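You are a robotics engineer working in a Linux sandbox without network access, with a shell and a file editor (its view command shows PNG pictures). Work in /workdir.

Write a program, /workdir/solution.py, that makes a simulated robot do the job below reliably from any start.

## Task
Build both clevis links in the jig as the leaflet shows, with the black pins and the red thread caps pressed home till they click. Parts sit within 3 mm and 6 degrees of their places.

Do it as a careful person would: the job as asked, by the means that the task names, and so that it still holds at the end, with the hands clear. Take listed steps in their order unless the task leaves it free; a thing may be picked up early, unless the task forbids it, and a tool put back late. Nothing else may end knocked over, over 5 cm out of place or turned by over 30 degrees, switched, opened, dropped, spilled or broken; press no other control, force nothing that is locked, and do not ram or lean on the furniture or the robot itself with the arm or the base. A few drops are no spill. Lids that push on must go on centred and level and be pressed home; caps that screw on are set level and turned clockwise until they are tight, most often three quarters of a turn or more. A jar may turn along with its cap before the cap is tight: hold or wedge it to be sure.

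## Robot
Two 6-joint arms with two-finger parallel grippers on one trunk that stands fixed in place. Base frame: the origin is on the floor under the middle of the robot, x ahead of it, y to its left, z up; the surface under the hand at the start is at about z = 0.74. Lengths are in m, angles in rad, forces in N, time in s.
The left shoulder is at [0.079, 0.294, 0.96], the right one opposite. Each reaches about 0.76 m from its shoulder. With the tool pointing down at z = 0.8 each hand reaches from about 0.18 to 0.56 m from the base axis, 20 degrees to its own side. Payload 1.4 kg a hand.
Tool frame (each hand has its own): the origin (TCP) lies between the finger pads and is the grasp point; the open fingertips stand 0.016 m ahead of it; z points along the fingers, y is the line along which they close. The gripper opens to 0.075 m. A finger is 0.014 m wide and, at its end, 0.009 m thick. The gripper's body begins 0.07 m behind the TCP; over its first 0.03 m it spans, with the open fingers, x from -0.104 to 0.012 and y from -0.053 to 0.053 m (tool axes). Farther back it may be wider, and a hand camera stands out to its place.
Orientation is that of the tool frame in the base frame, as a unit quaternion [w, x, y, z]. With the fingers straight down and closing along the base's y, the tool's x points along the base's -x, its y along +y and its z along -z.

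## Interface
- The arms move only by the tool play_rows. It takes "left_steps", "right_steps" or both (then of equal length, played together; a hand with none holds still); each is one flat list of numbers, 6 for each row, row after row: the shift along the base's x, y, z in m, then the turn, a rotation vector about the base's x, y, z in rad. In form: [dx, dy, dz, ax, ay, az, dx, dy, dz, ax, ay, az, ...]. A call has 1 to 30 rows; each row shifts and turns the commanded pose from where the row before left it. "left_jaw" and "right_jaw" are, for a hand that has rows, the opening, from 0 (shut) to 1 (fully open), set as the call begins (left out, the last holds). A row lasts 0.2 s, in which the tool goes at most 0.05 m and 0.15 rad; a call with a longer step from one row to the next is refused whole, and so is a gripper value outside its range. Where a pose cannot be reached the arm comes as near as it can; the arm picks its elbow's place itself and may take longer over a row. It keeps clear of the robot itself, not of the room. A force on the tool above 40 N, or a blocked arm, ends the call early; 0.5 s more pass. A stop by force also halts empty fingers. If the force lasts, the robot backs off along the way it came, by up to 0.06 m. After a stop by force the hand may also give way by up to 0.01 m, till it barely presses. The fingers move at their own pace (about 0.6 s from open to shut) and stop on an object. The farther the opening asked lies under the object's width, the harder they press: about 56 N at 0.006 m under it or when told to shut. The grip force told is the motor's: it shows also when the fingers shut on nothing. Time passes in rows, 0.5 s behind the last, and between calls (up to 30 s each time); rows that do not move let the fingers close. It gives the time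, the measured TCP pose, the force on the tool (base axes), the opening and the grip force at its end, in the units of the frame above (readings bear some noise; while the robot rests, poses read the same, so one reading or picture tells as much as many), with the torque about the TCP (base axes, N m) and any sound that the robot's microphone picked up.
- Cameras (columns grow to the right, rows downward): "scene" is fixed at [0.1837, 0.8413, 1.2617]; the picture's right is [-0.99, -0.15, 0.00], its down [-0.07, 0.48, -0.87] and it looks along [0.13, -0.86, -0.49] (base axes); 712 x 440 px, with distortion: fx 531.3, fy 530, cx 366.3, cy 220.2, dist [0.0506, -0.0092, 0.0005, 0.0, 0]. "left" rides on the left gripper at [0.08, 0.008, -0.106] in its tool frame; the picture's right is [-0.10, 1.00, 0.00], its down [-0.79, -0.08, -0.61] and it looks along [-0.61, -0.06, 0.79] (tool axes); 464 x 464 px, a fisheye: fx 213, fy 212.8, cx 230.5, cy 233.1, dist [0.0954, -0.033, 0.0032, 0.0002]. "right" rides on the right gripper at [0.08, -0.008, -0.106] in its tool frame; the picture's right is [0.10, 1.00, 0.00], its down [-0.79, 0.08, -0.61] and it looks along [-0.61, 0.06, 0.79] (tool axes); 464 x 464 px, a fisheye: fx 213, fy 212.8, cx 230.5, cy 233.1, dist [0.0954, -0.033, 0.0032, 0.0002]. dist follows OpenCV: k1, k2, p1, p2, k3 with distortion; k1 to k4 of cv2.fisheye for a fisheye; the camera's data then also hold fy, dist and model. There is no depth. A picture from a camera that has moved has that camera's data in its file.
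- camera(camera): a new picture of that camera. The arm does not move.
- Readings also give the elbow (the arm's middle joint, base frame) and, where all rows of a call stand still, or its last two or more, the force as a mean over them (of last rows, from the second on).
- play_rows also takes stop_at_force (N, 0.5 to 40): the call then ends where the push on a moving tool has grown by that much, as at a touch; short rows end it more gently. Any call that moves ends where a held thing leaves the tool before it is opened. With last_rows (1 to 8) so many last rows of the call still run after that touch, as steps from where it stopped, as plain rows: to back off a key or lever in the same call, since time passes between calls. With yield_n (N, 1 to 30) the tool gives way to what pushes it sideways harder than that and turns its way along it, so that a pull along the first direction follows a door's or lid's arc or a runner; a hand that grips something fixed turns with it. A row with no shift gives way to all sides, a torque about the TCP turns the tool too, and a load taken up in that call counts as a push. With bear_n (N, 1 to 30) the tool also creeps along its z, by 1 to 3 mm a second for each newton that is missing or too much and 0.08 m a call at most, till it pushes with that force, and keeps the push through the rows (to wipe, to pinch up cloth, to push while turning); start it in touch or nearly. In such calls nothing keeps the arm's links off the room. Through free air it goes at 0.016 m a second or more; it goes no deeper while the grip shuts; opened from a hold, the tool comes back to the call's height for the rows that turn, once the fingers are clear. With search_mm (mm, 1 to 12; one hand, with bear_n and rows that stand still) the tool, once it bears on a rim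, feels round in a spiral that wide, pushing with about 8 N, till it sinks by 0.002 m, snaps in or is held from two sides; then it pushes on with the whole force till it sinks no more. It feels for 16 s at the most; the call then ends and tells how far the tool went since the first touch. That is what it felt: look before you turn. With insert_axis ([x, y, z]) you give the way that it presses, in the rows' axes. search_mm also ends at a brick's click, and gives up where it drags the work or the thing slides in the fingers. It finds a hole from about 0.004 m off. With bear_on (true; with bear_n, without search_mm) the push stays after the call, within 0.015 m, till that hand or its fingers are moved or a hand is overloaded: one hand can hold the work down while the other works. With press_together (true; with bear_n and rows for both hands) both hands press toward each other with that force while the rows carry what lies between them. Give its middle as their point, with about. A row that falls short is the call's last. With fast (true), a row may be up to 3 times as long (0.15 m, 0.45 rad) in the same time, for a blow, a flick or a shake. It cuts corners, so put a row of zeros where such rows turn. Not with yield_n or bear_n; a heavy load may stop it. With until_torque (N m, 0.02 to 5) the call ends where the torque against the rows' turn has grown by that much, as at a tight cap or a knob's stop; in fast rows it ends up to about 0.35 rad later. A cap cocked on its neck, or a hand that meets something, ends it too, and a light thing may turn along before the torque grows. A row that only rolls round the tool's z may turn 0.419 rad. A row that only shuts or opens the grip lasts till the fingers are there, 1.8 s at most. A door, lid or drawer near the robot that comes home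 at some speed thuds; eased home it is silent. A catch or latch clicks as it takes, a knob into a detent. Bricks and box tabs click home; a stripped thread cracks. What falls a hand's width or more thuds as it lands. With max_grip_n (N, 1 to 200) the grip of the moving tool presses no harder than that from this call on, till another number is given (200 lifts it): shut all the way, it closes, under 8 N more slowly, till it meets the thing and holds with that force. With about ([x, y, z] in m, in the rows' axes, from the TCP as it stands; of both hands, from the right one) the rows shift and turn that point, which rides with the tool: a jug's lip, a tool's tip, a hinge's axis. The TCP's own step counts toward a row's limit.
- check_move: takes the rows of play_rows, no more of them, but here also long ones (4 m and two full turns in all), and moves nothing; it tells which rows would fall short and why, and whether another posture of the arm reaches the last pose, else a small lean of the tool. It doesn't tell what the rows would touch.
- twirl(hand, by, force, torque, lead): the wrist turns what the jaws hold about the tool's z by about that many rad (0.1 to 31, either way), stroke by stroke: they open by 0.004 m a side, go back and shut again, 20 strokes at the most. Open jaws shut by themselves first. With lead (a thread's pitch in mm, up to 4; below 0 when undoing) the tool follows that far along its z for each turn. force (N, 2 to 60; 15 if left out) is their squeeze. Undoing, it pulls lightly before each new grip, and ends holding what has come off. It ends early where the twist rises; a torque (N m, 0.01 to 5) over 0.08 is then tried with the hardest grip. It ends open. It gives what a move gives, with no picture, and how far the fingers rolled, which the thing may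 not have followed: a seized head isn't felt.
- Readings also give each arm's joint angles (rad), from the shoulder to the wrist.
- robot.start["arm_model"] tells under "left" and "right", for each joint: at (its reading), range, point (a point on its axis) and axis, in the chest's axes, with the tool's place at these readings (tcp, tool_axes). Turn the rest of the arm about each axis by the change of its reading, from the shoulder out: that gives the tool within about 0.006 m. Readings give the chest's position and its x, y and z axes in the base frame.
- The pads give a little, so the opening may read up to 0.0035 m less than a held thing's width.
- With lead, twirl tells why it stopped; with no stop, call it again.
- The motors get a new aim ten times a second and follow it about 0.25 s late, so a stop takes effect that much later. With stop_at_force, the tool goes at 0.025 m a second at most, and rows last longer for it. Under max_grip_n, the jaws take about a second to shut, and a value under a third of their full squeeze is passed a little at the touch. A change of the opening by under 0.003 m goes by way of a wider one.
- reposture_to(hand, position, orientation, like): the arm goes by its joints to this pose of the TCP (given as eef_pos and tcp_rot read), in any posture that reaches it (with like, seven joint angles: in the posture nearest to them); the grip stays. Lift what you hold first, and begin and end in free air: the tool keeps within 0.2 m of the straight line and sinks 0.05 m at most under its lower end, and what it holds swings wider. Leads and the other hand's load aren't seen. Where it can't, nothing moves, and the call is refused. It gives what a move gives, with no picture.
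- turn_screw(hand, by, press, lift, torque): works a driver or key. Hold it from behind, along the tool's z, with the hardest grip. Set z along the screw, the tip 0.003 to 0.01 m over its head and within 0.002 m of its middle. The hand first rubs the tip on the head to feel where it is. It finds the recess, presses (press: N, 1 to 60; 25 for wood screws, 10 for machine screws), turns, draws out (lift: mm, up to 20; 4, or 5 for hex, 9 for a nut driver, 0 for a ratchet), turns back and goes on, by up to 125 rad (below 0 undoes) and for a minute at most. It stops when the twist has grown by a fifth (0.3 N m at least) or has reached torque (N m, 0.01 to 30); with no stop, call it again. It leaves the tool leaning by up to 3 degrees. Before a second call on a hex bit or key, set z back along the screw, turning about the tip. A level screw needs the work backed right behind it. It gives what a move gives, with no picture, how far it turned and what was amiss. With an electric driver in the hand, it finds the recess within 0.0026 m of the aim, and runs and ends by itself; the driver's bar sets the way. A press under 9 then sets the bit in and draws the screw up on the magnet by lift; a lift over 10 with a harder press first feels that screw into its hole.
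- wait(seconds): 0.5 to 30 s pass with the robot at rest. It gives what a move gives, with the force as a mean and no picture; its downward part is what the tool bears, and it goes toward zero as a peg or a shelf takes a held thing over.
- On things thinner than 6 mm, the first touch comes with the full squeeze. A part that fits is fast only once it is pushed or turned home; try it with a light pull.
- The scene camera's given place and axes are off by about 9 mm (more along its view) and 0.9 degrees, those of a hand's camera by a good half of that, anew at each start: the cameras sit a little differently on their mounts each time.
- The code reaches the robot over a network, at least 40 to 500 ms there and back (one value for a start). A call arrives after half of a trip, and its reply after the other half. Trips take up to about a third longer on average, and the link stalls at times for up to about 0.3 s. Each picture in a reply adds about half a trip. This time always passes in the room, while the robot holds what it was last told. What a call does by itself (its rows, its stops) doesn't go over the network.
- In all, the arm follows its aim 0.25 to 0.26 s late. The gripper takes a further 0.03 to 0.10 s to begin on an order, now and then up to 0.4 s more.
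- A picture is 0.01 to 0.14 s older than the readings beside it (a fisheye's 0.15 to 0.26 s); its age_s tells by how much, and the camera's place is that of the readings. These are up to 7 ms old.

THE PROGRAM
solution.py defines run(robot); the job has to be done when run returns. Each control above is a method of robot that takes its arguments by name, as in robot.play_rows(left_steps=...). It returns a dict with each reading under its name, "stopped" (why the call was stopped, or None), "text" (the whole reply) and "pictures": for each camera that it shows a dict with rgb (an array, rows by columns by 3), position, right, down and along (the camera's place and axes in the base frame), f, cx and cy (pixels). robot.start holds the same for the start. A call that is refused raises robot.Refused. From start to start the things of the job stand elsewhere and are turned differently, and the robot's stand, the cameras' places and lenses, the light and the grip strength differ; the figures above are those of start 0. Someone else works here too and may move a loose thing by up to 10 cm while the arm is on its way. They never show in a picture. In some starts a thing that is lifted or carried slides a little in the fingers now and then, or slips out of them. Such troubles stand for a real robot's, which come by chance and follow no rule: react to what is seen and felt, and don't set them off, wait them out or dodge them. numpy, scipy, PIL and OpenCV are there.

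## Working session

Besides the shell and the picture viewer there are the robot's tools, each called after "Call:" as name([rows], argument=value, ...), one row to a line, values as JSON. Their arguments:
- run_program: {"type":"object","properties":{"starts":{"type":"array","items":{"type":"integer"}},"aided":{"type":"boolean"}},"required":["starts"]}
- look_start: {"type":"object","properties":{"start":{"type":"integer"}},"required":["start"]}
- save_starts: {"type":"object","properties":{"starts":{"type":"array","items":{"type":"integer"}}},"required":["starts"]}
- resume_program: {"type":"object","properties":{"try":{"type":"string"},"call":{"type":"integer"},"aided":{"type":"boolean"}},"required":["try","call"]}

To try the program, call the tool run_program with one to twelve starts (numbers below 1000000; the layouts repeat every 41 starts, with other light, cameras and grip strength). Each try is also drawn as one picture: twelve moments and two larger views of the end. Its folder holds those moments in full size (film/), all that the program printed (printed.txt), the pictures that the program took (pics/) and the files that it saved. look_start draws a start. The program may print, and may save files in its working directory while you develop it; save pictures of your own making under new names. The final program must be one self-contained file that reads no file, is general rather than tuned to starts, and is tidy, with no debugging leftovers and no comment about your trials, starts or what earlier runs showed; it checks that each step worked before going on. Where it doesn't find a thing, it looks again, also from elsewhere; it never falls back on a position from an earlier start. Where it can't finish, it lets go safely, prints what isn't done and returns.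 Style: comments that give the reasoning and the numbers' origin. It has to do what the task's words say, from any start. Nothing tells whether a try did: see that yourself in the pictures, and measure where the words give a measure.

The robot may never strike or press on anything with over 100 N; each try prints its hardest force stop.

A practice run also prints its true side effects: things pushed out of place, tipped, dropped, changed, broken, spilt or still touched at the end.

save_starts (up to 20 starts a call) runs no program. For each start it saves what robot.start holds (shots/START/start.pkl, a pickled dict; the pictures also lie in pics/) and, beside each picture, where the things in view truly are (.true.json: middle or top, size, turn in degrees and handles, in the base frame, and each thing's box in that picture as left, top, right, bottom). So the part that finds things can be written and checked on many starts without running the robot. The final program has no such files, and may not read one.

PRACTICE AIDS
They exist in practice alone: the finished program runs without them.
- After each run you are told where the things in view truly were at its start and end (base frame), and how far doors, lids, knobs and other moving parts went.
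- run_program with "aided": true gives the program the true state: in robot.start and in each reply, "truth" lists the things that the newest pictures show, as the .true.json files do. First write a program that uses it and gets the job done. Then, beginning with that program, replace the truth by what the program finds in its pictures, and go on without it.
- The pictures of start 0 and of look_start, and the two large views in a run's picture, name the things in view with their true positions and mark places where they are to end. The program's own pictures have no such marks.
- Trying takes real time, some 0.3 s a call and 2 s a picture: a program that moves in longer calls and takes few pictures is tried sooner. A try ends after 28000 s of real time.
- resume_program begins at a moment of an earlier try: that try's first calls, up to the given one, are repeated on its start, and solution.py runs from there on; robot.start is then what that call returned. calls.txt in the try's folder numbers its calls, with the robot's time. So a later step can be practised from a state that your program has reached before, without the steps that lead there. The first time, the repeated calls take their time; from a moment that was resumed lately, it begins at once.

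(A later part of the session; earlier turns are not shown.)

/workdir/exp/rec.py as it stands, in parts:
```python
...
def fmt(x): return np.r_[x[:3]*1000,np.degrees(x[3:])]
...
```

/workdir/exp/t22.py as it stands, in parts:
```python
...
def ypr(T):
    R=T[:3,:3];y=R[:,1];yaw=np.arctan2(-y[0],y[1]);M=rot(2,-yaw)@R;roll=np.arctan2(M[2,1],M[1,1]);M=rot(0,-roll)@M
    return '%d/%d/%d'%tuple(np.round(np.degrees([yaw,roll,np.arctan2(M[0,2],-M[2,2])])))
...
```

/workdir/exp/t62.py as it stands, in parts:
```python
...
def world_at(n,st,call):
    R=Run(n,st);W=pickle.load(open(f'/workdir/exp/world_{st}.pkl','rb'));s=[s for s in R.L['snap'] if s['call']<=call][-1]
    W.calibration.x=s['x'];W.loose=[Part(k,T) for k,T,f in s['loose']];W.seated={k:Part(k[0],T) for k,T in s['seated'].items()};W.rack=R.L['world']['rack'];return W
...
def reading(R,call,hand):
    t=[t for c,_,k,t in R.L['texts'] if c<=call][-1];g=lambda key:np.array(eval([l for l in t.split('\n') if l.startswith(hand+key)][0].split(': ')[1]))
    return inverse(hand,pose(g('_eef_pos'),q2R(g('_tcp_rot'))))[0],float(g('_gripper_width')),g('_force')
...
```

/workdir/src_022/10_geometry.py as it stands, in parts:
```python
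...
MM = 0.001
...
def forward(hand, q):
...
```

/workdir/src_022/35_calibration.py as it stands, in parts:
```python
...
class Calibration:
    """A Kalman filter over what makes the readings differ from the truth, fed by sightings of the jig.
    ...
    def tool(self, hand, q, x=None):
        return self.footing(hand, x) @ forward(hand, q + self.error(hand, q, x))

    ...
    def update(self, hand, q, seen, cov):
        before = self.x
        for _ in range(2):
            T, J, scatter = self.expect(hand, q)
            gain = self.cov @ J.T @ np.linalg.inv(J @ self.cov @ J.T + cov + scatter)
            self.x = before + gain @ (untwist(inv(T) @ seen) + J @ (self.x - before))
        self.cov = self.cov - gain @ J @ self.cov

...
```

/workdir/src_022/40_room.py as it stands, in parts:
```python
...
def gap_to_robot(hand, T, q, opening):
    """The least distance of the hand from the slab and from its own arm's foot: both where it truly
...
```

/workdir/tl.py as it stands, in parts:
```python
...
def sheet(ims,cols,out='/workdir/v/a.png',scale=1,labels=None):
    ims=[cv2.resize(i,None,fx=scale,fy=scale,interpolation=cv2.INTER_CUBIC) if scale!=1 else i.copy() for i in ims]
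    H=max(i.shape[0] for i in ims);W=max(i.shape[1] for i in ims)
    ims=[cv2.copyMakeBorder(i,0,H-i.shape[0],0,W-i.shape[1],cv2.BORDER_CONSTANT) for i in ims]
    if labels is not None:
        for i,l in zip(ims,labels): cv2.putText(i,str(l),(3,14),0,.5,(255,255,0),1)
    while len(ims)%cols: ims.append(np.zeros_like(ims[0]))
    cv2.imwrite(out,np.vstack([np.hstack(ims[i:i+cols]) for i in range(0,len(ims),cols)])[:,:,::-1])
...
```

```bash
cd /workdir && cat lb && cat exp/rec.py && for s in 41 55 79; do echo "=== $s"; grep -E "MOVE|TROUBLE|REPLAN|STUCK|HOME|BLOCKED" runs/022_start$s/log.txt | cut -c1-200 | head -70; done
```

```text
#!/bin/bash
# lb run start : only what went badly, with the move it belongs to
grep -E " (MOVE|TROUBLE|STUCK|BLOCKED|REPLAN|NO MOVE|Traceback|search) " /workdir/runs/$(printf %03d $1)_start$2/log.txt | awk '$3=="MOVE"{m=$0;next} $3=="BLOCKED"{if(m){print m;m=""};b++;next} $3=="search"{if(m){print m;m=""};s++;next} {if(m){print m;m=""}; if(b||s)print "        blocked "b" search "s;b=0;s=0; print}' | sed "s/[(),']//g; s/  */ /g; s/the right arm was stopped//; s/the left arm was stopped//" | cut -c1-${W:-140}
import pickle,time,traceback
np.set_printoptions(precision=2,suppress=True,linewidth=200)
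def fmt(x): return np.r_[x[:3]*1000,np.degrees(x[3:])]
def ypr(T):
    R=T[:3,:3];y=R[:,1];yaw=np.arctan2(-y[0],y[1]);M=rot(2,-yaw)@R;roll=np.arctan2(M[2,1],M[1,1]);M=rot(0,-roll)@M
    return '%d/%d/%d'%tuple(np.round(np.degrees([yaw,roll,np.arctan2(M[0,2],-M[2,2])])))
REC=[None];LOG=[];KEPT=[]
def say(*a):
    r=REC[0];line='%4d %4.0f '%(r.calls,r.last.get('time',0))+' '.join(('%.2f'%x if isinstance(x,float) else ' '.join(str(x).split())) for x in a)
    with open('log.txt','a') as f: f.write(line+'\n')
    if a[0] in('MOVE','NO MOVE') and JOB:
        W=JOB[0].station.world;SNAP.append(dict(call=r.calls,x=W.calibration.x.copy(),loose=[(p.kind,p.T.copy(),p.failures) for p in W.loose],seated={k:p.T.copy() for k,p in W.seated.items()}))
    if a[0] in('TROUBLE','TROUBLE again','STUCK','NO MOVE'): BAD.append(a[0]+' '+str(a[1])[:50])
    if a[0] in('MOVE','NO MOVE','search') and (len(BAD)>LIMIT[0] or r.last.get('time',0)>LIMIT[1]): raise Abort()
class Abort(Exception): pass
JOB=[];SNAP=[];BAD=[];LIMIT=[99,1e9]
def keep(view,shape,T,tag,screens=()):
    name=[k for k,s in dict(SHAPES,jig=JIG,rack=RACK).items() if s is shape][0]
    KEPT.append(dict(call=REC[0].pics[-1]['call'],tag=tag,name=name,T=T,cam=view.T,tool=view.tool,uv=Outline(view,shape,T,[*view.screens,*screens]).uv.astype(np.float32)))
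class Rec:
    def __init__(s,r): s.r=r;s.start=r.start;s.pics=[];s.tag='';s.last=r.start;s.calls=0;s.Refused=r.Refused;s.texts=[];REC[0]=s;s.keys=set(r.start)
    def play_rows(s,**k):
        s.calls+=1;s.last=r=s.r.play_rows(**k);s.texts.append((s.calls,s.tag,k,r['text']))
        extra=[l for l in r['text'].split('\n') if not l.startswith(('time','left_','right_','chest','left joints','right joints','stops so far'))]
        if extra: say('   TEXT',extra)
        return r
    def check_move(s,**k): s.calls+=1;return s.r.check_move(**k)
    def camera(s,camera):
        s.calls+=1;r=s.r.camera(camera=camera);p=dict(r['pictures'][camera]);p.pop('rgb')
        s.pics.append(dict(call=s.calls,pic=p,hand=camera,tag=s.tag,truth=r.get('truth'),read={k:v for k,v in s.last.items() if k not in('pictures','truth','text')}));return r
def dump(job=None):
    r=REC[0];pickle.dump(dict(pics=r.pics,texts=r.texts,kept=KEPT,truth=r.start.get('truth'),snap=SNAP,world=job and job.station.world and {k:job.station.world.__dict__[k] for k in('rack','table')},calibration=job and job.station.calibration.__dict__,colour=job and {h:a.table_colour for h,a in job.station.arms.items()}),open('log.pkl','wb'))
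=== 41
  30   41 MOVE ('blue', 'blue', 0) left cost 0.0 w18 [0.37 0.05 0.74] -99/2/0 direct
  57  103 HOME ('blue', 'blue', 0)
  57  103 MOVE ('green', 'green', 0) left cost 5.3 w18 [0.43 0.27 0.74] 45/-1/0 via [0.41 0.22 0.74]
  75  138 MOVE ('green', 'green', 0) left cost 3.3 w25 [0.41 0.22 0.74] 55/0/-15 direct
  86  158 TROUBLE the green does not lie in the fingers as it should
  87  159 TROUBLE again the left arm was stopped: stopped in row 1 (left hand): the held thing left the tool; the commanded pose is now the measured one
  92  166 MOVE ('green', 'green', 0) left cost 3.7 w25 [0.41 0.22 0.74] -123/-6/1 direct
 115  207 HOME ('green', 'green', 0)
 115  207 MOVE ('bush', 'green', -1) left cost 0.4 w20 [0.5 0. 0.75] -140/0/-10 direct
 117  213 REPLAN
 119  220 MOVE ('bush', 'green', 1) right cost 0.8 w20 [ 0.26 -0.25 0.75] 90/0/-20 direct
 159  284 HOME ('bush', 'green', 1)
 159  284 MOVE ('bush', 'blue', -1) right cost 0.0 w20 [ 0.3 -0.3 0.75] -60/0/0 direct
 194  337 HOME ('bush', 'blue', -1)
 194  337 MOVE ('bush', 'green', -1) right cost 3.2 w20 [ 0.19 -0.11 0.75] -10/0/-20 direct
 251  422 STUCK ('bush', 'green', -1) 3.76
 251  422 MOVE ('bush', 'blue', 1) left cost 0.5 w20 [0.51 0.01 0.75] -140/0/-10 direct
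 254  432 REPLAN
 256  437 MOVE ('bush', 'blue', 1) left cost 0.5 w20 [0.51 0.01 0.75] -140/0/-10 direct
 258  446 REPLAN
 260  452 MOVE ('bush', 'blue', 1) left cost 1.8 w20 [0.51 0.01 0.75] 70/0/-10 direct
 298  519 HOME ('bush', 'blue', 1)
 298  519 MOVE ('bush', 'blue', 1) left cost 3.0 w20 [0.2 0.05 0.77] -40/0/-20 via [0.42 0. 0.75]
 300  532 REPLAN
 308  560 NO MOVE bush [('bush', 'green', -1)] []
 359  733 NO MOVE bush [('bush', 'green', -1)] []
 408  888 NO MOVE bush [('bush', 'green', -1)] []
 458 1025 MOVE ('fork', 'green', 1) left cost 1.7 w70 [0.33 0.34 0.75] 38/-1/-25 direct
 460 1034 REPLAN
 466 1058 MOVE ('fork', 'green', 1) left cost 1.8 w70 [0.33 0.34 0.75] 38/-2/-26 direct
 502 1123 HOME ('fork', 'green', 1)
 502 1123 MOVE ('fork', 'blue', 1) left cost 0.0 w24 [0.52 0.19 0.75] -84/0/1 direct
 533 1177 HOME ('fork', 'blue', 1)
 533 1177 MOVE ('fork', 'blue', -1) left cost 0.4 w24 [0.24 0.32 0.75] 87/2/-16 direct
 571 1248 HOME ('fork', 'blue', -1)
 571 1248 MOVE ('pin', 'green', 1) left cost 0.3 w17 [0.47 0.06 0.76] 70/0/-10 direct
 609 1316 HOME ('pin', 'green', 1)
 609 1316 MOVE ('pin', 'blue', -1) right cost 0.3 w17 [ 0.32 -0.23 0.76] -30/0/0 direct
 638 1361 HOME ('pin', 'blue', -1)
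 638 1361 MOVE ('pin', 'blue', 1) right cost 1.3 w17 [ 0.62 -0.2 0.75] 4/0/39 direct
 684 1440 HOME ('pin', 'blue', 1)
 684 1440 MOVE ('cap', 'green', 1) left cost 2.8 w16 [ 0.42 -0.08 0.76] 4/0/12 direct
 713 1491 HOME ('cap', 'green', 1)
 713 1491 MOVE ('cap', 'blue', 1) left cost 1.5 w16 [ 0.42 -0.11 0.76] 4/-10/12 direct
 752 1558 HOME ('cap', 'blue', 1)
 752 1558 MOVE ('cap', 'blue', -1) right cost 1.5 w16 [ 0.43 -0.2 0.76] 5/0/0 direct
 785 1612 TROUBLE the right arm was stopped: stopped in row 5 (right hand): the arm was blocked (hand on something outside); the commanded pose is now the measured one
 797 1635 HOME ('cap', 'blue', -1)
 797 1635 NO MOVE bush [('bush', 'green', -1)] []
=== 55
  30   45 MOVE ('blue', 'blue', 0) right cost 0.0 w18 [0.35 0.06 0.74] 93/1/0 direct
  57  109 HOME ('blue', 'blue', 0)
  57  109 MOVE ('green', 'green', 0) left cost 5.3 w18 [0.46 0.06 0.74] -100/0/0 via [0.44 0. 0.74]
  76  151 MOVE ('green', 'green', 0) left cost 3.0 w25 [0.44 0. 0.74] -155/0/-15 direct
  98  185 TROUBLE the left arm fell short of a pose
 108  206 MOVE ('green', 'green', 0) left cost 3.6 w25 [0.44 0.01 0.74] 39/-8/1 direct
 135  254 HOME ('green', 'green', 0)
 135  254 MOVE ('bush', 'green', -1) right cost 0.6 w20 [ 0.32 -0.33 0.75] -60/0/-10 direct
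 167  308 HOME ('bush', 'green', -1)
 167  308 MOVE ('bush', 'blue', -1) right cost 0.0 w20 [ 0.49 -0.32 0.75] 40/0/0 direct
 196  359 HOME ('bush', 'blue', -1)
 196  359 MOVE ('bush', 'blue', 1) right cost 0.0 w20 [ 0.56 -0.23 0.75] 90/0/0 direct
 225  413 HOME ('bush', 'blue', 1)
 225  413 MOVE ('bush', 'green', 1) right cost 3.0 w20 [ 0.19 -0.17 0.75] -50/0/-20 direct
 256  463 HOME ('bush', 'green', 1)
 256  463 MOVE ('fork', 'green', 1) left cost 2.0 w70 [0.28 0.36 0.75] -36/0/-24 direct
 315  578 MOVE ('fork', 'blue', 1) left cost 0.0 w24 [0.3 0.24 0.75] -82/0/0 direct
 352  650 HOME ('fork', 'blue', 1)
 352  650 MOVE ('fork', 'blue', -1) left cost 0.1 w24 [0.37 0.29 0.75] 100/0/10 direct
 394  733 HOME ('fork', 'blue', -1)
 394  733 MOVE ('fork', 'green', -1) left cost 17.2 w24 [0.19 0.31 0.75] -60/1/-25 via [0.38 0.22 0.75]
 401  754 TROUBLE the left arm fell short of a pose
 406  761 MOVE ('fork', 'green', 1) right cost 13.4 w12 [0.21 0.13 0.76] 118/20/32 direct
 421  795 TROUBLE the fingers do not get down to the fork
 424  799 TROUBLE again the right arm fell short of a pose
 427  802 TROUBLE again the right arm fell short of a pose
 430  805 TROUBLE again the right arm fell short of a pose
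 430  805 MOVE ('pin', 'blue', 1) right cost 0.0 w17 [ 0.32 -0.22 0.76] -40/0/0 direct
 432  809 TROUBLE the right arm fell short of a pose
 437  819 MOVE ('pin', 'blue', -1) right cost 0.0 w17 [ 0.4 -0.41 0.76] -20/0/0 direct
 447  847 TROUBLE the fingers do not get down to the pin
=== 79
  30   42 MOVE ('blue', 'blue', 0) left cost 0.7 w18 [0.44 0.1 0.74] -12/-3/1 direct
  54  103 HOME ('blue', 'blue', 0)
  54  103 MOVE ('green', 'green', 0) left cost 5.2 w18 [0.5 0.28 0.74] 65/1/0 via [0.33 0.35 0.74]
  72  140 MOVE ('green', 'green', 0) left cost 3.2 w25 [0.33 0.35 0.74] 25/0/-15 direct
  93  176 HOME ('green', 'green', 0)
  93  176 MOVE ('bush', 'green', 1) left cost 0.5 w20 [ 0.43 -0. 0.75] 50/0/-20 direct
 124  228 HOME ('bush', 'green', 1)
 124  228 MOVE ('bush', 'green', -1) right cost 0.8 w20 [ 0.32 -0.32 0.75] -60/0/-20 direct
 156  278 HOME ('bush', 'green', -1)
 156  278 MOVE ('bush', 'blue', 1) right cost 0.0 w20 [ 0.33 -0.21 0.75] 50/0/0 direct
 191  335 HOME ('bush', 'blue', 1)
 191  335 MOVE ('bush', 'blue', -1) left cost 0.3 w20 [0.4 0.18 0.75] 30/0/0 direct
 221  386 HOME ('bush', 'blue', -1)
 221  386 MOVE ('fork', 'green', 1) left cost 1.7 w70 [0.26 0.24 0.75] -1/-1/-26 direct
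 255  443 HOME ('fork', 'green', 1)
 255  443 MOVE ('fork', 'green', -1) left cost 2.1 w12 [0.42 0.27 0.75] 85/-21/0 direct
 299  525 HOME ('fork', 'green', -1)
 299  525 MOVE ('fork', 'blue', 1) left cost 0.0 w24 [0.36 0.24 0.75] -77/-1/1 direct
 342  602 HOME ('fork', 'blue', 1)
 342  602 NO MOVE fork [('fork', 'blue', -1)] []
 344  606 MOVE ('fork', 'blue', -1) left cost 5.1 w70 [0.18 0.27 0.75] 11/-1/-35 via [0.38 0.22 0.75]
 358  646 TROUBLE the fingers do not get down to the fork
 363  652 TROUBLE again the left arm fell short of a pose
 365  654 TROUBLE again the left arm fell short of a pose
 367  656 TROUBLE again the left arm fell short of a pose
 367  656 MOVE ('pin', 'green', -1) right cost 0.7 w17 [ 0.53 -0.13 0.76] 130/0/-10 direct
 369  659 TROUBLE again the left arm fell short of a pose
 371  661 TROUBLE again the left arm fell short of a pose
 373  663 TROUBLE again the left arm fell short of a pose
 373  663 NO MOVE fork [('fork', 'blue', -1)] []
 375  665 TROUBLE again the left arm fell short of a pose
 377  667 TROUBLE again the left arm fell short of a pose
 379  670 TROUBLE again the left arm fell short of a pose
```

```bash
cd /workdir && ./lg 22 79 342 380 | cut -c1-420
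```

```text
 342  602 SEATED m0.76 s0.65 l425 [-1.31 0.16 -0.22 0.02 0.83 -1.12] [1.41 1.41 1.41 0.7 0.61]
 342  602 HOME ('fork', 'blue', 1)
 342  602 NO MOVE fork [('fork', 'blue', -1)] []
 344  606 spot fork [182. 288. 754.] c0.54 m0.88 s0.67 False
 344  606 spot pin [176. 312. 775.] c0.58 m0.52 s0.35 False
 344  606 spot cap [290. 154. 752.] c0.37 m0.06 s0.06 False
 344  606 spot cap [206. 142. 752.] c0.37 m0.06 s0.04 False
 344  606 search fork [0.18 0.28 0.75] left ['pin', 'pin', 'pin', 'pin', 'cap', 'cap', 'cap', 'cap', 'fork']
 344  606 MOVE ('fork', 'blue', -1) left cost 5.1 w70 [0.18 0.27 0.75] 11/-1/-35 via [0.38 0.22 0.75]
 344  606 lookout 0/0/-20 parallax 35 steep 37
 346  620 spot pin [186.19 273.74 775. ] c0.74 m0.43 s0.30 False
 346  620 spot pin [190.19 255.74 775. ] c0.64 m0.49 s0.37 False
 346  620 spot pin [186.19 303.74 775. ] c0.41 m0.49 s0.37 False
 346  620 spot pin [136.19 243.74 750. ] c0.46 m0.30 s0.30 False
 346  620 first [-0.78 -0.05 -0.29 0.76 0.49 0.41] True
 358  646 TROUBLE the fingers do not get down to the fork
 362  651 TEXT ["left hand out of reach, approached as far as the arm can: row 1 (row 1: the arm would meet the robot's body; short by 0.016 m and 0.0
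 363  652 TEXT ["left hand out of reach, approached as far as the arm can: row 1 (row 1: the arm would meet the robot's body; short by 0.015 m and 0.0
 363  652 TROUBLE again the left arm fell short of a pose
 364  653 TEXT ["left hand out of reach, approached as far as the arm can: row 1 (row 1: the arm would meet the robot's body; short by 0.026 m and 0.0
 365  654 TEXT ["left hand out of reach, approached as far as the arm can: row 1 (row 1: the arm would meet the robot's body; short by 0.026 m and 0.0
 365  654 TROUBLE again the left arm fell short of a pose
 366  655 TEXT ["left hand out of reach, approached as far as the arm can: row 1 (row 1: the arm would meet the robot's body; short by 0.025 m and 0.0
 367  656 TEXT ["left hand out of reach, approached as far as the arm can: row 1 (row 1: the arm would meet the robot's body; short by 0.025 m and 0.0
 367  656 TROUBLE again the left arm fell short of a pose
 367  656 MOVE ('pin', 'green', -1) right cost 0.7 w17 [ 0.53 -0.13 0.76] 130/0/-10 direct
 368  658 TEXT ["left hand out of reach, approached as far as the arm can: row 1 (row 1: the arm would meet the robot's body; short by 0.026 m and 0.0
 369  659 TEXT ["left hand out of reach, approached as far as the arm can: row 1 (row 1: the arm would meet the robot's body; short by 0.025 m and 0.0
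 369  659 TROUBLE again the left arm fell short of a pose
 370  660 TEXT ["left hand out of reach, approached as far as the arm can: row 1 (row 1: the arm would meet the robot's body; short by 0.026 m and 0.0
 371  661 TEXT ["left hand out of reach, approached as far as the arm can: row 1 (row 1: the arm would meet the robot's body; short by 0.026 m and 0.0
 371  661 TROUBLE again the left arm fell short of a pose
 372  662 TEXT ["left hand out of reach, approached as far as the arm can: row 1 (row 1: the arm would meet the robot's body; short by 0.025 m and 0.0
 373  663 TEXT ["left hand out of reach, approached as far as the arm can: row 1 (row 1: the arm would meet the robot's body; short by 0.026 m and 0.0
 373  663 TROUBLE again the left arm fell short of a pose
 373  663 NO MOVE fork [('fork', 'blue', -1)] []
 374  664 TEXT ["left hand out of reach, approached as far as the arm can: row 1 (row 1: the arm would meet the robot's body; short by 0.026 m and 0.0
 375  665 TEXT ["left hand out of reach, approached as far as the arm can: row 1 (row 1: the arm would meet the robot's body; short by 0.025 m and 0.0
 375  665 TROUBLE again the left arm fell short of a pose
 376  666 TEXT ["left hand out of reach, approached as far as the arm can: row 1 (row 1: the arm would meet the robot's body; short by 0.026 m and 0.0
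 377  667 TEXT ["left hand out of reach, approached as far as the arm can: row 1 (row 1: the arm would meet the robot's body; short by 0.025 m and 0.0
 377  667 TROUBLE again the left arm fell short of a pose
 378  668 TEXT ["left hand out of reach, approached as far as the arm can: row 1 (row 1: the arm would meet the robot's body; short by 0.026 m and 0.0
 379  670 TEXT ["left hand out of reach, approached as far as the arm can: row 1 (row 1: the arm would meet the robot's body; short by 0.025 m and 0.0
 379  670 TROUBLE again the left arm fell short of a pose
 379  670 UNDONE [('fork', 'blue', -1), ('pin', 'blue', 1), ('pin', 'blue', -1), ('pin', 'green', 1), ('pin', 'green', -1), ('cap', 'blue', 1), ('cap'
```

```bash
cd /workdir && for s in 59 66 51 53; do echo "=== $s"; W=170 ./lb 22 $s; done
```

```text
=== 59
 113 201 MOVE bush green 1 left cost 0.0 w20 [0.49 0.02 0.75] -140/0/0 direct
 194 346 MOVE bush blue -1 right cost 0.2 w20 [ 0.49 -0.03 0.75] 130/0/0 direct
 198 356 MOVE bush blue -1 right cost 0.4 w20 [ 0.49 -0.04 0.75] -50/0/-10 direct
 280 513 MOVE fork green 1 left cost 1.7 w70 [0.21 0.34 0.75] 18/0/-26 direct
 blocked search 3
 302 554 TROUBLE the fork does not get down between its rails
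 456 850 MOVE pin green 1 left cost 0.0 w17 [ 0.3 -0.05 0.76] 40/0/0 direct
 509 992 MOVE pin blue 1 right cost 2.9 w17 [ 0.64 -0.16 0.76] 140/0/-38 direct
 blocked 0 search 4
 544 1058 NO MOVE pin [pin blue -1] [array[[-0.11 0.14 -0.98 0.28] [-0.02 -0.99 -0.14 -0.05] [-0.99 0. 0.11 0.75]]]
 blocked 0 search 1
 546 1062 NO MOVE pin [pin blue -1] [array[[-0.26 0.3 -0.92 0.28] [-0.08 -0.95 -0.29 -0.05] [-0.96 0. 0.27 0.75]]]
 blocked 0 search 1
 548 1068 NO MOVE pin [pin blue -1] [array[[-0.25 0.31 -0.92 0.28] [-0.08 -0.95 -0.3 -0.05] [-0.96 0. 0.27 0.75]]]
 599 1245 MOVE pin blue -1 right cost 17.9 w10 [ 0.28 -0.05 0.75] -1/30/-3 via [ 0.33 -0.22 0.75]
 blocked 0 search 25
 602 1259 NO MOVE pin [pin blue -1] [array[[-0.09 0.11 -0.99 0.28] [-0.01 -0.99 -0.11 -0.05] [-1. 0. 0.09 0.75]]]
 blocked 0 search 24
 651 1444 NO MOVE pin [pin blue -1] [array[[-0.12 0.01 -0.99 0.28] [-0. -1. -0.01 -0.05] [-0.99 0. 0.12 0.75]]]
 701 1648 MOVE cap green 1 left cost 1.9 w16 [ 0.41 -0.14 0.76] -9/-20/11 direct
 blocked 0 search 24
 715 1681 TROUBLE the fingers do not get down to the cap
 755 1757 MOVE cap blue 1 left cost 2.9 w16 [ 0.41 -0.19 0.76] -9/0/34 direct
 blocked 0 search 1
 792 1822 NO MOVE cap [cap green -1] [array[[-0.01 -0.15 -0.99 0.4 ] [ 0. -0.99 0.15 -0.22] [-1. 0. 0.01 0.76]] array[[-0.01 -0.14 -0.99 0.41] [ 0. -0.99 0.14 -0.15] [-1.
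=== 66
 152 236 MOVE bush blue 1 right cost 0.0 w20 [ 0.3 -0.16 0.75] 20/0/0 direct
 221 352 MOVE bush blue 1 right cost 0.0 w20 [ 0.46 -0.03 0.75] 130/0/0 direct
 229 381 MOVE bush blue 1 right cost 0.0 w20 [ 0.46 -0.03 0.75] 80/0/0 direct
 292 483 MOVE bush blue 1 right cost 0.1 w20 [0.24 0.12 0.76] 90/0/10 direct
 blocked search 13
 302 512 NO MOVE bush [bush blue 1 bush blue -1] [array[[ 1. 0. -0. 0.24] [ 0. -1. 0. 0.12] [-0. -0. -1. 0.76]]]
 304 528 MOVE bush blue 1 right cost 0.9 w20 [0.24 0.12 0.76] 100/0/20 direct
 311 544 MOVE bush blue 1 right cost 0.4 w20 [0.24 0.12 0.76] 60/0/0 direct
 319 570 MOVE bush blue -1 left cost 1.5 w20 [0.3 0.11 0.76] 20/0/10 direct
 blocked 0 search 8
 328 600 NO MOVE bush [bush blue 1 bush blue -1] [array[[ 1. 0. -0.02 0.24] [ 0. -1. 0.01 0.12] [-0.02 -0.01 -1. 0.76]]]
 blocked 0 search 28
 385 793 NO MOVE bush [bush blue 1 bush blue -1] [array[[ 1. 0. -0.01 0.24] [ 0. -1. 0. 0.12] [-0.01 -0. -1. 0.76]]]
 blocked 0 search 24
 434 950 NO MOVE bush [bush blue 1 bush blue -1] [array[[ 1. 0. -0. 0.24] [-0. -1. -0.01 0.12] [-0. 0.01 -1. 0.76]]]
 502 1145 MOVE fork green 1 left cost 1.7 w70 [0.28 0.27 0.75] 31/-2/-22 direct
 blocked 0 search 24
 540 1200 STUCK fork green 1 54.97
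 765 1588 MOVE bush blue 1 right cost 1.1 w20 [0.24 0.12 0.76] -20/0/-10 direct
 780 1621 TROUBLE the fingers do not get down to the bush
 785 1627 MOVE bush blue 1 right cost 1.8 w20 [0.23 0.11 0.76] 0/0/-20 direct
 blocked 0 search 5
 795 1654 NO MOVE bush [bush blue 1 bush blue -1] [array[[ 1. 0. -0.01 0.23] [ 0. -1. 0.02 0.11] [-0.01 -0.02 -1. 0.76]]]
 blocked 0 search 8
 812 1707 NO MOVE bush [bush blue 1 bush blue -1] [array[[ 1. 0. -0.01 0.23] [ 0. -1. 0.01 0.11] [-0.01 -0.01 -1. 0.76]] array[[-0.09 -0.95 -0.3 0.2 ] [ 0.28 -0.32 0.91 0
=== 51
 167 276 MOVE bush blue -1 right cost 0.0 w20 [ 0.57 -0.35 0.75] 60/0/0 direct
 196 321 NO MOVE bush [bush blue 1] [array[[ 1. 0. -0. 0.74] [ 0. 1. 0. -0.16] [ 0. -0. 1. 0.75]]]
 blocked 0 search 1
 198 325 NO MOVE bush [bush blue 1] [array[[ 1. 0. -0.01 0.75] [ 0. 1. 0. -0.16] [ 0.01 -0. 1. 0.75]]]
 blocked 0 search 1
 200 328 NO MOVE bush [bush blue 1] [array[[ 1. -0. -0.01 0.76] [-0. 1. -0. -0.16] [ 0.01 0. 1. 0.75]]]
 blocked 0 search 1
 202 335 NO MOVE bush [bush blue 1] [array[[ 1. -0. -0.01 0.75] [-0. 1. -0. -0.16] [ 0.01 0. 1. 0.75]]]
 blocked 0 search 24
 251 530 NO MOVE bush [bush blue 1] [array[[ 1. 0. -0.01 0.75] [ 0. 1. 0. -0.16] [ 0.01 -0. 1. 0.75]]]
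 blocked 0 search 24
 301 695 NO MOVE bush [bush blue 1] [array[[ 1. 0. -0.02 0.75] [ 0. 1. 0. -0.16] [ 0.02 -0. 1. 0.75]]]
 blocked 0 search 12
 326 776 NO MOVE bush [bush blue 1] [array[[ 1. 0. -0. 0.74] [ 0. 1. 0. -0.16] [ 0. -0. 1. 0.75]]]
 blocked 0 search 1
 328 779 NO MOVE bush [bush blue 1] [array[[ 1. -0. -0. 0.74] [-0. 1. -0. -0.16] [ 0. 0. 1. 0.75]]]
=== 53
 173 276 MOVE bush blue -1 right cost 2.6 w20 [ 0.19 -0.13 0.75] -40/0/-20 direct
 187 306 TROUBLE the fingers do not get down to the bush
 192 313 MOVE bush blue -1 right cost 3.2 w20 [ 0.19 -0.12 0.75] -40/0/-20 direct
 blocked 0 search 1
 206 340 TROUBLE the fingers do not get down to the bush
 212 349 MOVE bush blue -1 right cost 3.0 w20 [ 0.19 -0.13 0.75] -40/0/-20 direct
 blocked 0 search 1
 226 376 TROUBLE the fingers do not get down to the bush
 451 763 MOVE pin blue -1 right cost 0.0 w17 [ 0.26 -0.29 0.76] 10/0/1 direct
 481 863 MOVE pin blue 1 right cost 0.0 w17 [0.42 0. 0.76] 90/0/0 direct
 485 874 MOVE pin green -1 right cost 6.1 w17 [ 0.39 -0.02 0.75] 21/0/1 via [0.43 0. 0.75]
 blocked 0 search 6
 496 903 TROUBLE : stopped in row 6 right hand: the force on the tool passed its limit at 40 N the readings are from after the stop; the commanded pose is now the measure
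 501 910 MOVE pin green -1 right cost 6.2 w17 [ 0.4 -0.02 0.75] 30/10/-9 via [0.43 0. 0.75]
 blocked 0 search 1
 515 962 TROUBLE the fingers do not get down to the pin
 629 1172 MOVE pin blue 1 right cost 6.9 w17 [0.33 0.04 0.76] 93/0/-1 via [ 0.47 -0.01 0.75]
 853 1622 MOVE cap blue 1 right cost 0.8 w16 [ 0.34 -0.24 0.75] 90/0/0 direct
```

```bash
cd /workdir && export OMP_NUM_THREADS=1 && cat dev.py && cat lg && cat exp/t62.py && awk '$1>=346 && $1<=363' runs/022_start79/log.txt | cut -c1-330
```

```text
import json,pickle,glob,sys,os,time
for _f in sorted(glob.glob('/workdir/src/[1-8]*.py')): exec(compile(open(_f).read(),_f,'exec'))
np.set_printoptions(precision=2,suppress=True,linewidth=170)
def load(i): return pickle.load(open(f'/workdir/shots/{i}/start.pkl','rb'))
def truth(i):
    out=[]
    for c in ('scene','left','right'):
        for t in json.load(open(f'/workdir/shots/{i}/pics/000_{c}.true.json'))['things']:
            if not any(t['name']==o['name'] and t['centre']==o['centre'] for o in out): out.append(t)
    return out
def sheet(ims,cols,out='/workdir/v/a.png',scale=1,labels=None):
    ims=[np.clip(i,0,255).astype(np.uint8) for i in ims]
    ims=[np.dstack([i]*3) if i.ndim==2 else i for i in ims]
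    ims=[cv2.resize(i,None,fx=scale,fy=scale,interpolation=cv2.INTER_CUBIC if scale>1 else cv2.INTER_AREA) if scale!=1 else i.copy() for i in ims]
    H=max(i.shape[0] for i in ims);W=max(i.shape[1] for i in ims)
    ims=[cv2.copyMakeBorder(i,0,H-i.shape[0],0,W-i.shape[1],cv2.BORDER_CONSTANT) for i in ims]
    if labels is not None:
        for i,l in zip(ims,labels): cv2.putText(i,str(l),(3,14),0,.45,(0,0,0),3);cv2.putText(i,str(l),(3,14),0,.45,(255,255,0),1)
    while len(ims)%cols: ims.append(np.zeros_like(ims[0]))
    cv2.imwrite(out,np.vstack([np.hstack(ims[i:i+cols]) for i in range(0,len(ims),cols)])[:,:,::-1])
def rundir(n): return glob.glob(f'/workdir/runs/{n:03d}_*')[0]
def runlog(n): return pickle.load(open(rundir(n)+'/log.pkl','rb'))
def gam(im,g=.7): return (255*(np.clip(im,0,255)/255.)**g).astype(np.uint8)
def overlay(v,items,scale=3,crop=None,g=.7):
    if crop is None: crop=(0,0,464,464)
    x,y,w,h=crop
    M=np.array([[scale,0,(.5-x)*scale-.5],[0,scale,(.5-y)*scale-.5]],float)
    im=cv2.warpAffine(gam(v.rgb,g),M,(int(w*scale),int(h*scale)),flags=cv2.INTER_CUBIC)
    for uv,col in items:
        for p in uv: cv2.circle(im,tuple(np.round((M@np.r_[p,1])*16).astype(int)),12,col,-1,cv2.LINE_AA,4)
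    return im
def show(v,shape,T,size=300,screens=(),pad=1.4,col=(255,0,255),extra=()):
    uv=Outline(v,shape,T,screens).uv
    if len(uv)==0: uv=v.project(T[:3,3])[None]
    c=(uv.min(0)+uv.max(0))/2;w=max(np.ptp(uv,axis=0).max()*pad,30)
    return overlay(v,[(uv,col)]+list(extra),size/w,(c[0]-w/2,c[1]-w/2,w,w))
def q2R(q): return Rotation.from_quat([q[1],q[2],q[3],q[0]]).as_matrix()
def toolT(d,h): return pose(d[h+'_eef_pos'],q2R(d[h+'_tcp_rot']))
def fmt(x): return np.r_[x[:3]*1000,np.degrees(x[3:])]
def pics(n,start):
    L=pickle.load(open(glob.glob(f'/workdir/runs/{n:03d}_start{start}')[0]+'/log.pkl','rb'));V=[]
    for d in L['pics']:
        v=View(d['pic']);v.hand=h=d['hand'];v.tag=d['tag'];v.q=inverse(h,toolT(d['read'],h))[0];v.width=d['read'][h+'_gripper_width'];v.truth=d['truth'];V.append(v)
    return V,L['truth']
KN=dict(steel='fork',bronze='bush',black='pin',red='cap',blue='blue',green='green')
def kindof(t): return KN.get(t['name'].split()[0])
def truepose(t):
    y=t['yaw']*DEG;n=t['name'].split()[0];c=np.array(t['centre'])
    if n=='steel': return pose(c,rot(2,y))@pose((-.0225,0,0))
    if n=='red': return pose(c,rot(2,y)@rot(0,np.pi/2))
    return pose(c,rot(2,y))
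def data(name='data12'):
    D=pickle.load(open(f'/workdir/exp/{name}.pkl','rb'))
    for st,(V,tr,C) in D.items():
        W=[]
        for v in V:
            w=View.__new__(View);w.__dict__.update(v.__dict__);w.rgb=v.rgb.astype(np.float32);w.last_channel=(None,);place_view(C,w);W.append(w)
        yield st,W,tr,C
def mosaic(V,W,step=3):
    P=grid(MAP_CORNER[0]+np.arange(0,760,step)*MM,MAP_CORNER[1]+np.arange(0,1280,step)*MM,TABLE);M0=[plain_sight(v) for v in V]
    im=np.dstack([top_view(V,[v.rgb[...,c].copy() for v in V],M0,P) for c in range(3)]);R=W.room()
    im[cv2.Canny((W.walls[::step,::step]>0).astype(np.uint8)*255,50,100)>0]=(255,0,0);im[cv2.Canny((R.near[::step,::step]>.741).astype(np.uint8)*255,50,100)>0]=(255,0,255);return im[::-1,::-1]
def say(*a): pass
def keep(*a): pass
from PIL import Image
class Run:
    def __init__(s,n,st):
        s.dir=f'/workdir/runs/{n:03d}_start{st}';s.L=pickle.load(open(s.dir+'/log.pkl','rb'));s.pics={p['call']:p for p in s.L['pics']};s.kept=s.L['kept']
        s.files=sorted((f for f in glob.glob(s.dir+'/pics/*.png') if not os.path.basename(f).startswith('000_')),key=lambda f:int(os.path.basename(f).split('_')[0]))
    def view(s,call,balance=True):
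        d=s.pics[call];h=d['hand'];f=s.files[sorted(s.pics).index(call)]
        v=View(dict(d['pic'],rgb=np.array(Image.open(f).convert('RGB'))));v.hand=h;v.q=inverse(h,toolT(d['read'],h))[0];v.width=d['read'][h+'_gripper_width'];v.truth=d['truth'];v.call=call
        if balance and s.L['colour'][h] is not None: v.balance(s.L['colour'][h])
        k=[k for k in s.kept if k['call']==call]
        if k: v.T,v.tool=k[-1]['cam'],k[-1]['tool'];v.screens=[(gripper(v.width+2*MM),v.tool,MM),(SLAB,np.eye(4),3*MM)]
        else: C=Calibration();C.__dict__.update(s.L['calibration']);place_view(C,v)
        return v
    def shift(s): return int(os.path.basename(s.files[0]).split('_')[0])-min(s.pics)
    def pic(s,call,size=400,w=120,marks=True,c=None):
        v=s.view(call);col=dict(held=(255,0,255),jig=(0,255,255),base=(255,255,0),seated=(0,255,0),hover=(255,0,255))
        K=[k for k in s.kept if k['call']==call];main=[k for k in K if k['tag'] in('held','seated','hover') and len(k['uv'])]
        if c is None: c=v.project(main[-1]['T'][:3,3]) if main else v.project(act(v.tool,(0,0,.02)))
        im=overlay(v,[(k['uv'],col.get(k['tag'],(255,128,0))) for k in K if marks],size/w,(c[0]-w/2,c[1]-w/2,w,w))
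        cv2.putText(im,str(call),(3,14),0,.45,(0,0,0),3);cv2.putText(im,str(call),(3,14),0,.45,(255,255,0),1);return im
def scatter(x,y,xr,yr,cols=None,size=240,step=5):
    im=np.full((size,size,3),255,np.uint8);f=lambda a,b:(int((a+xr)/2/xr*(size-1)),int((yr-b)/2/yr*(size-1)))
    for g in np.arange(-100*step,100*step,step): c=(120,)*3 if g==0 else (220,)*3;cv2.line(im,f(g,-yr),f(g,yr),c);cv2.line(im,f(-xr,g),f(xr,g),c)
    for i,(a,b) in enumerate(zip(x,y)): cv2.circle(im,f(np.clip(a,-xr,xr),np.clip(b,-yr,yr)),2,(0,0,255) if cols is None else cols[i],-1)
    return cv2.copyMakeBorder(im,1,1,1,1,cv2.BORDER_CONSTANT)
#!/bin/bash
# lg run start [from to] [pattern to drop]
awk -v a=${3:-0} -v b=${4:-99999} '$1>=a && $1<=b' /workdir/runs/$(printf %03d $1)_start$2/log.txt | grep -v -E "TEXT \['stops so far: [^']*'\]" | grep -v -E "${5:- (held|jig|base|settle|carry|hover|width) }" | cut -c1-${W:-150}
# state of the world at a snapshot of a run
exec(open('/workdir/exp/t22.py').read().split("if __name__")[0])
def world_at(n,st,call):
    R=Run(n,st);W=pickle.load(open(f'/workdir/exp/world_{st}.pkl','rb'));s=[s for s in R.L['snap'] if s['call']<=call][-1]
    W.calibration.x=s['x'];W.loose=[Part(k,T) for k,T,f in s['loose']];W.seated={k:Part(k[0],T) for k,T in s['seated'].items()};W.rack=R.L['world']['rack'];return W
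def margins(W,room,hand,T,opening):
    q,slack=W.calibration.joints(hand,T);opening=opening+np.zeros(len(T));tips,body=fingers(T,opening),act(T,BODY)
    return np.c_[slack*100,(2.75-q[:,2])*100,gap_to_robot(hand,T,q,opening)/MM,room.gap(room.tight,tips)/MM,room.gap(room.wide,body)/MM]
def near_miss(W,room,kind,way,picking,n=6):
    g=GRIPS[kind];held=(TURNS[kind]@g.G[:,None]).reshape(-1,4,4);width=np.repeat(g.width,len(TURNS[kind]));T=way[-1]@held
    lean=np.arccos(np.clip(-T[:,2,2],-1,1))/DEG;ok=lean<70;held,width,T,lean=held[ok],width[ok],T[ok],lean[ok];wide=width+spare(kind,way[-1])
    for hand in HANDS:
        poses=[(T,wide),(T,width+.003),(raised(T,.02),width if picking else wide)]+([(T@HOVER,wide)] if picking else [(X@held,width) for X in way[:-1]])
        M=np.array([margins(W,room,hand,P,o) for P,o in poses]);m=M.min(0);sc=((m-(3,3,3,.3,2))*(1,1,1,4,1)).min(1)
        print(hand,'slack elbow robot tight wide')
        last=None;k=0
        for j in np.argsort(-sc):
            s=ypr(T[j])
            if s!=last: print('  ',s,'w%.0f'%(width[j]/MM),'lean %.0f'%lean[j],m[j].round(1),M[:,j].argmin(0),(inv(held[j])[:3,3]/MM).round(1));k+=1
            last=s
            if k>=n: break
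def reading(R,call,hand):
    t=[t for c,_,k,t in R.L['texts'] if c<=call][-1];g=lambda key:np.array(eval([l for l in t.split('\n') if l.startswith(hand+key)][0].split(': ')[1]))
    return inverse(hand,pose(g('_eef_pos'),q2R(g('_tcp_rot'))))[0],float(g('_gripper_width')),g('_force')
def nearest(n,st,call,hand):
    R=Run(n,st);W=world_at(n,st,call);q,w,F=reading(R,call,hand);T=W.calibration.tool(hand,q);print(n,st,call,ypr(T),T[:3,3]/MM,w,F)
    tb=grid(T[0,3]+np.arange(-.15,.15,.002),T[1,3]+np.arange(-.15,.15,.002),TABLE).reshape(-1,3)
    for name,P in [('table',tb)]+[([k for k,s in dict(SHAPES,jig=JIG,rack=RACK).items() if s is sh][0],act(X,skin(sh))) for sh,X in W.things() if np.linalg.norm(X[:3,3]-T[:3,3])<.25]:
        P=act(inv(T),P)/MM;y=np.abs(P[:,1])-w/MM/2;thick=np.interp(-P[:,2],(-16,15,44),(4,9,22))
        ok=(y>-1)&(y<thick+1)&(P[:,2]<5)&(P[:,0]<6)&(P[:,2]>-70)
        if ok.any():
            Q=P[ok];d=(-5-(16-Q[:,2])*1.38-Q[:,0])/1.7;j=d.argmin()
            if d[j]<8: print('    finger',name,'gap to hull',d[j].round(1),Q[j],y[ok][j].round(1))
        d=np.linalg.norm(P-np.clip(P,(-104,-53,-100),(12,53,-68)),axis=1);j=d.argmin()
        if d[j]<15: print('    body',name,d[j].round(1),P[j])
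        d=np.linalg.norm(P[:,None]-fingers(np.eye(4),w)/MM,axis=2).min(1);j=d.argmin()
        if d[j]<4: print('    tip',name,d[j].round(1),P[j])
 346  620 spot pin [186.19 273.74 775. ] c0.74 m0.43 s0.30 False
 346  620 spot pin [190.19 255.74 775. ] c0.64 m0.49 s0.37 False
 346  620 spot pin [186.19 303.74 775. ] c0.41 m0.49 s0.37 False
 346  620 spot pin [136.19 243.74 750. ] c0.46 m0.30 s0.30 False
 346  620 first [-0.78 -0.05 -0.29 0.76 0.49 0.41] True
 349  627 hover [-0.05 0.06 -0.12 0.28 0.13 -0.1 ] m0.82 s0.55 l421
 349  627 hover [ 0.09 -0.61 0.5 -0.23 0.79 -0.39] m0.73 s0.58 l416
 352  633 settle [-0.96 -0.52 -3.27] 4.67
 354  638 settle [ 0.2 0.77 -3.36] 4.67
 356  642 settle [-1.65 -0.02 -2.67] 4.67
 358  646 settle [ 0.31 0.17 -3.06] 4.67
 358  646 TROUBLE the fingers do not get down to the fork
 362  651 TEXT ["left hand out of reach, approached as far as the arm can: row 1 (row 1: the arm would meet the robot's body; short by 0.016 m and 0.017 rad)"]
 363  652 TEXT ["left hand out of reach, approached as far as the arm can: row 1 (row 1: the arm would meet the robot's body; short by 0.015 m and 0.0 rad)"]
 363  652 TROUBLE again the left arm fell short of a pose
```

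```bash
cd /workdir && export OMP_NUM_THREADS=1 && python3 - <<'E'
exec(open('/workdir/exp/t62.py').read())
R=Run(22,79);W=world_at(22,79 if 0 else 79,344) if os.path.exists('exp/world_79.pkl') else None
C=Calibration();C.__dict__.update(R.L['calibration'])
for c,_,k,t in R.L['texts']:
    if 347<=c<=364:
        q,w,F=reading(R,c,'left');T=C.tool('left',q);Tr=forward('left',q)
        rows=np.reshape(k['left_steps'],(-1,6))
        print(c,len(rows),k.get('left_jaw'),'true',(T[:3,3]/MM).round(1),ypr(T),'read',(Tr[:3,3]/MM).round(1),ypr(Tr),'w%.1f'%(w/MM),F,q,'gap %.1f'%(gap_to_robot('left',T[None],q[None],w)[0]/MM), 'sum',fmt(rows.sum(0)).round(1))
ims=[R.pic(c,464,464,c=(232,232)) for c in (346,349,360) if c in R.pics]
print(sorted(R.pics)[-8:])
sheet(ims,3)
E
```

```text
load 1.8094139099121094 {'blue': 546, 'green': 540, 'bush': 48, 'fork': 866, 'pin': 67, 'cap': 414}
347 9 None true [203.1 298.2 809.3] 12/0/-35 read [199.  298.  805.7] 12/-1/-35 w74.9 [-1.1  0.3 -0.3] [-0.1   0.57  2.18  0.99  1.5   0.09] gap 11.5 sum [-109.9  111.3    1.    -1.    15.3   12. ]
348 3 None true [204.5 296.4 789.6] 12/0/-35 read [200.1 296.2 786.1] 12/-1/-35 w74.9 [-0.2  0.9  1.1] [-0.09  0.64  2.18  0.93  1.49  0.09] gap 12.7 sum [  0.6  -2.  -19.8  -0.1  -0.1   0.1]
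350 3 None true [193.5 293.7 778.6] 11/0/-36 read [188.8 293.4 775.3] 11/-1/-36 w74.9 [0.1 1.2 0.1] [-0.08  0.67  2.22  0.87  1.49  0.09] gap 12.8 sum [-12.1  -2.7 -10.8  -0.3   0.9  -0.5]
351 12 None true [184.5 292.8 766. ] 11/0/-36 read [179.5 292.4 762.9] 12/-1/-36 w74.9 [-0.8  0.2  1.9] [-0.09  0.7   2.26  0.81  1.49  0.09] gap 10.5 sum [ -7.3  -0.7 -11.    0.1  -0.2   0.2]
352 3 None true [185.1 293.2 764.5] 11/0/-36 read [180.1 292.8 761.4] 12/-1/-36 w74.8 [-0.1  0.3  7.2] [-0.09  0.71  2.25  0.8   1.49  0.09] gap 11.2 sum [ 0.4  0.  -6.3  0.2 -0.1 -0.2]
353 11 None true [183.1 291.5 765.2] 11/0/-36 read [178.1 291.1 762.1] 12/-1/-36 w74.9 [ 0.3  0.5 -0.1] [-0.08  0.7   2.27  0.8   1.49  0.1 ] gap 9.3 sum [-1.1 -0.3  4.8 -0.1  0.1  0.1]
354 3 None true [183.9 291.9 764.6] 11/0/-37 read [178.9 291.5 761.5] 12/-1/-36 w74.9 [ 0.5 -0.3  3.7] [-0.08  0.71  2.25  0.81  1.49  0.09] gap 10.4 sum [ 1.8  0.7 -6.6 -0.  -0.3 -0. ]
355 11 None true [185.9 293.  764.2] 11/0/-36 read [180.9 292.6 761.1] 12/-1/-35 w74.9 [0.7 0.6 0.6] [-0.09  0.7   2.26  0.79  1.49  0.09] gap 11.7 sum [-1.7 -0.4  4.9  0.   0.1  0.1]
356 3 None true [185.8 292.7 763.9] 11/0/-36 read [180.8 292.3 760.8] 12/-1/-36 w74.8 [2.1 0.2 7. ] [-0.08  0.71  2.25  0.8   1.49  0.09] gap 12.1 sum [ 0.9  0.  -6.4  0.  -0.2 -0.2]
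357 11 None true [183.7 292.9 764.4] 12/0/-36 read [178.7 292.5 761.3] 12/-1/-36 w74.9 [ 1.3 -0.2  1.8] [-0.09  0.71  2.26  0.8   1.49  0.09] gap 9.6 sum [-1.7 -0.   5.1  0.1  0.2  0.2]
358 3 None true [183.8 292.5 764.3] 11/0/-37 read [178.8 292.1 761.2] 12/-1/-36 w74.8 [1.3 1.3 5.3] [-0.08  0.71  2.25  0.8   1.49  0.09] gap 10.1 sum [ 1.7  0.1 -6.6  0.1 -0.3 -0.1]
359 2 None true [183.8 292.6 764.4] 11/0/-37 read [178.8 292.2 761.3] 12/-1/-37 w74.8 [1.3 1.1 4. ] [-0.08  0.72  2.25  0.81  1.49  0.09] gap 10.1 sum [-2.  -0.2  3.2 -0.2  0.5  0.2]
360 2 1.0 true [183.8 292.6 764.4] 11/0/-37 read [178.8 292.2 761.3] 12/-1/-37 w74.8 [1.5 0.8 4. ] [-0.08  0.72  2.25  0.81  1.49  0.09] gap 10.1 sum [0. 0. 0. 0. 0. 0.]
361 4 None true [182.3 292.8 783.1] 11/0/-37 read [177.5 292.4 779.8] 12/-1/-36 w74.9 [ 1.7 -0.6 -0.5] [-0.09  0.64  2.27  0.86  1.49  0.09] gap 1.2 sum [-1.2  0.  26.2 -0.   0.4 -0. ]
362 23 0.26666666666666666 true [182.6 292.6 789.8] 11/0/-36 read [177.9 292.2 786.5] 12/-1/-36 w20.5 [-2.4 -1.   1.4] [-0.08  0.61  2.27  0.88  1.49  0.09] gap 7.0 sum [ 30.7 -36.   22.1  -3.5 -17.5 -56.4]
363 19 0.26666666666666666 true [183.3 292.7 801.7] 11/0/-36 read [178.8 292.3 798.3] 12/-1/-36 w20.5 [ 2.5  0.8 -2.2] [-0.08  0.57  2.27  0.93  1.49  0.09] gap -0.7 sum [ 29.2 -36.1  22.   -3.9 -16.5 -56.5]
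364 19 0.26666666666666666 true [183.3 293.1 801.6] 12/0/-36 read [178.8 292.7 798.2] 12/-1/-36 w20.5 [ 0.  -0.3 -0.3] [-0.09  0.57  2.27  0.93  1.49  0.09] gap -0.6 sum [ 28.2 -36.2  10.3  -4.  -16.5 -56.5]
[314, 322, 332, 334, 342, 344, 346, 349]
```

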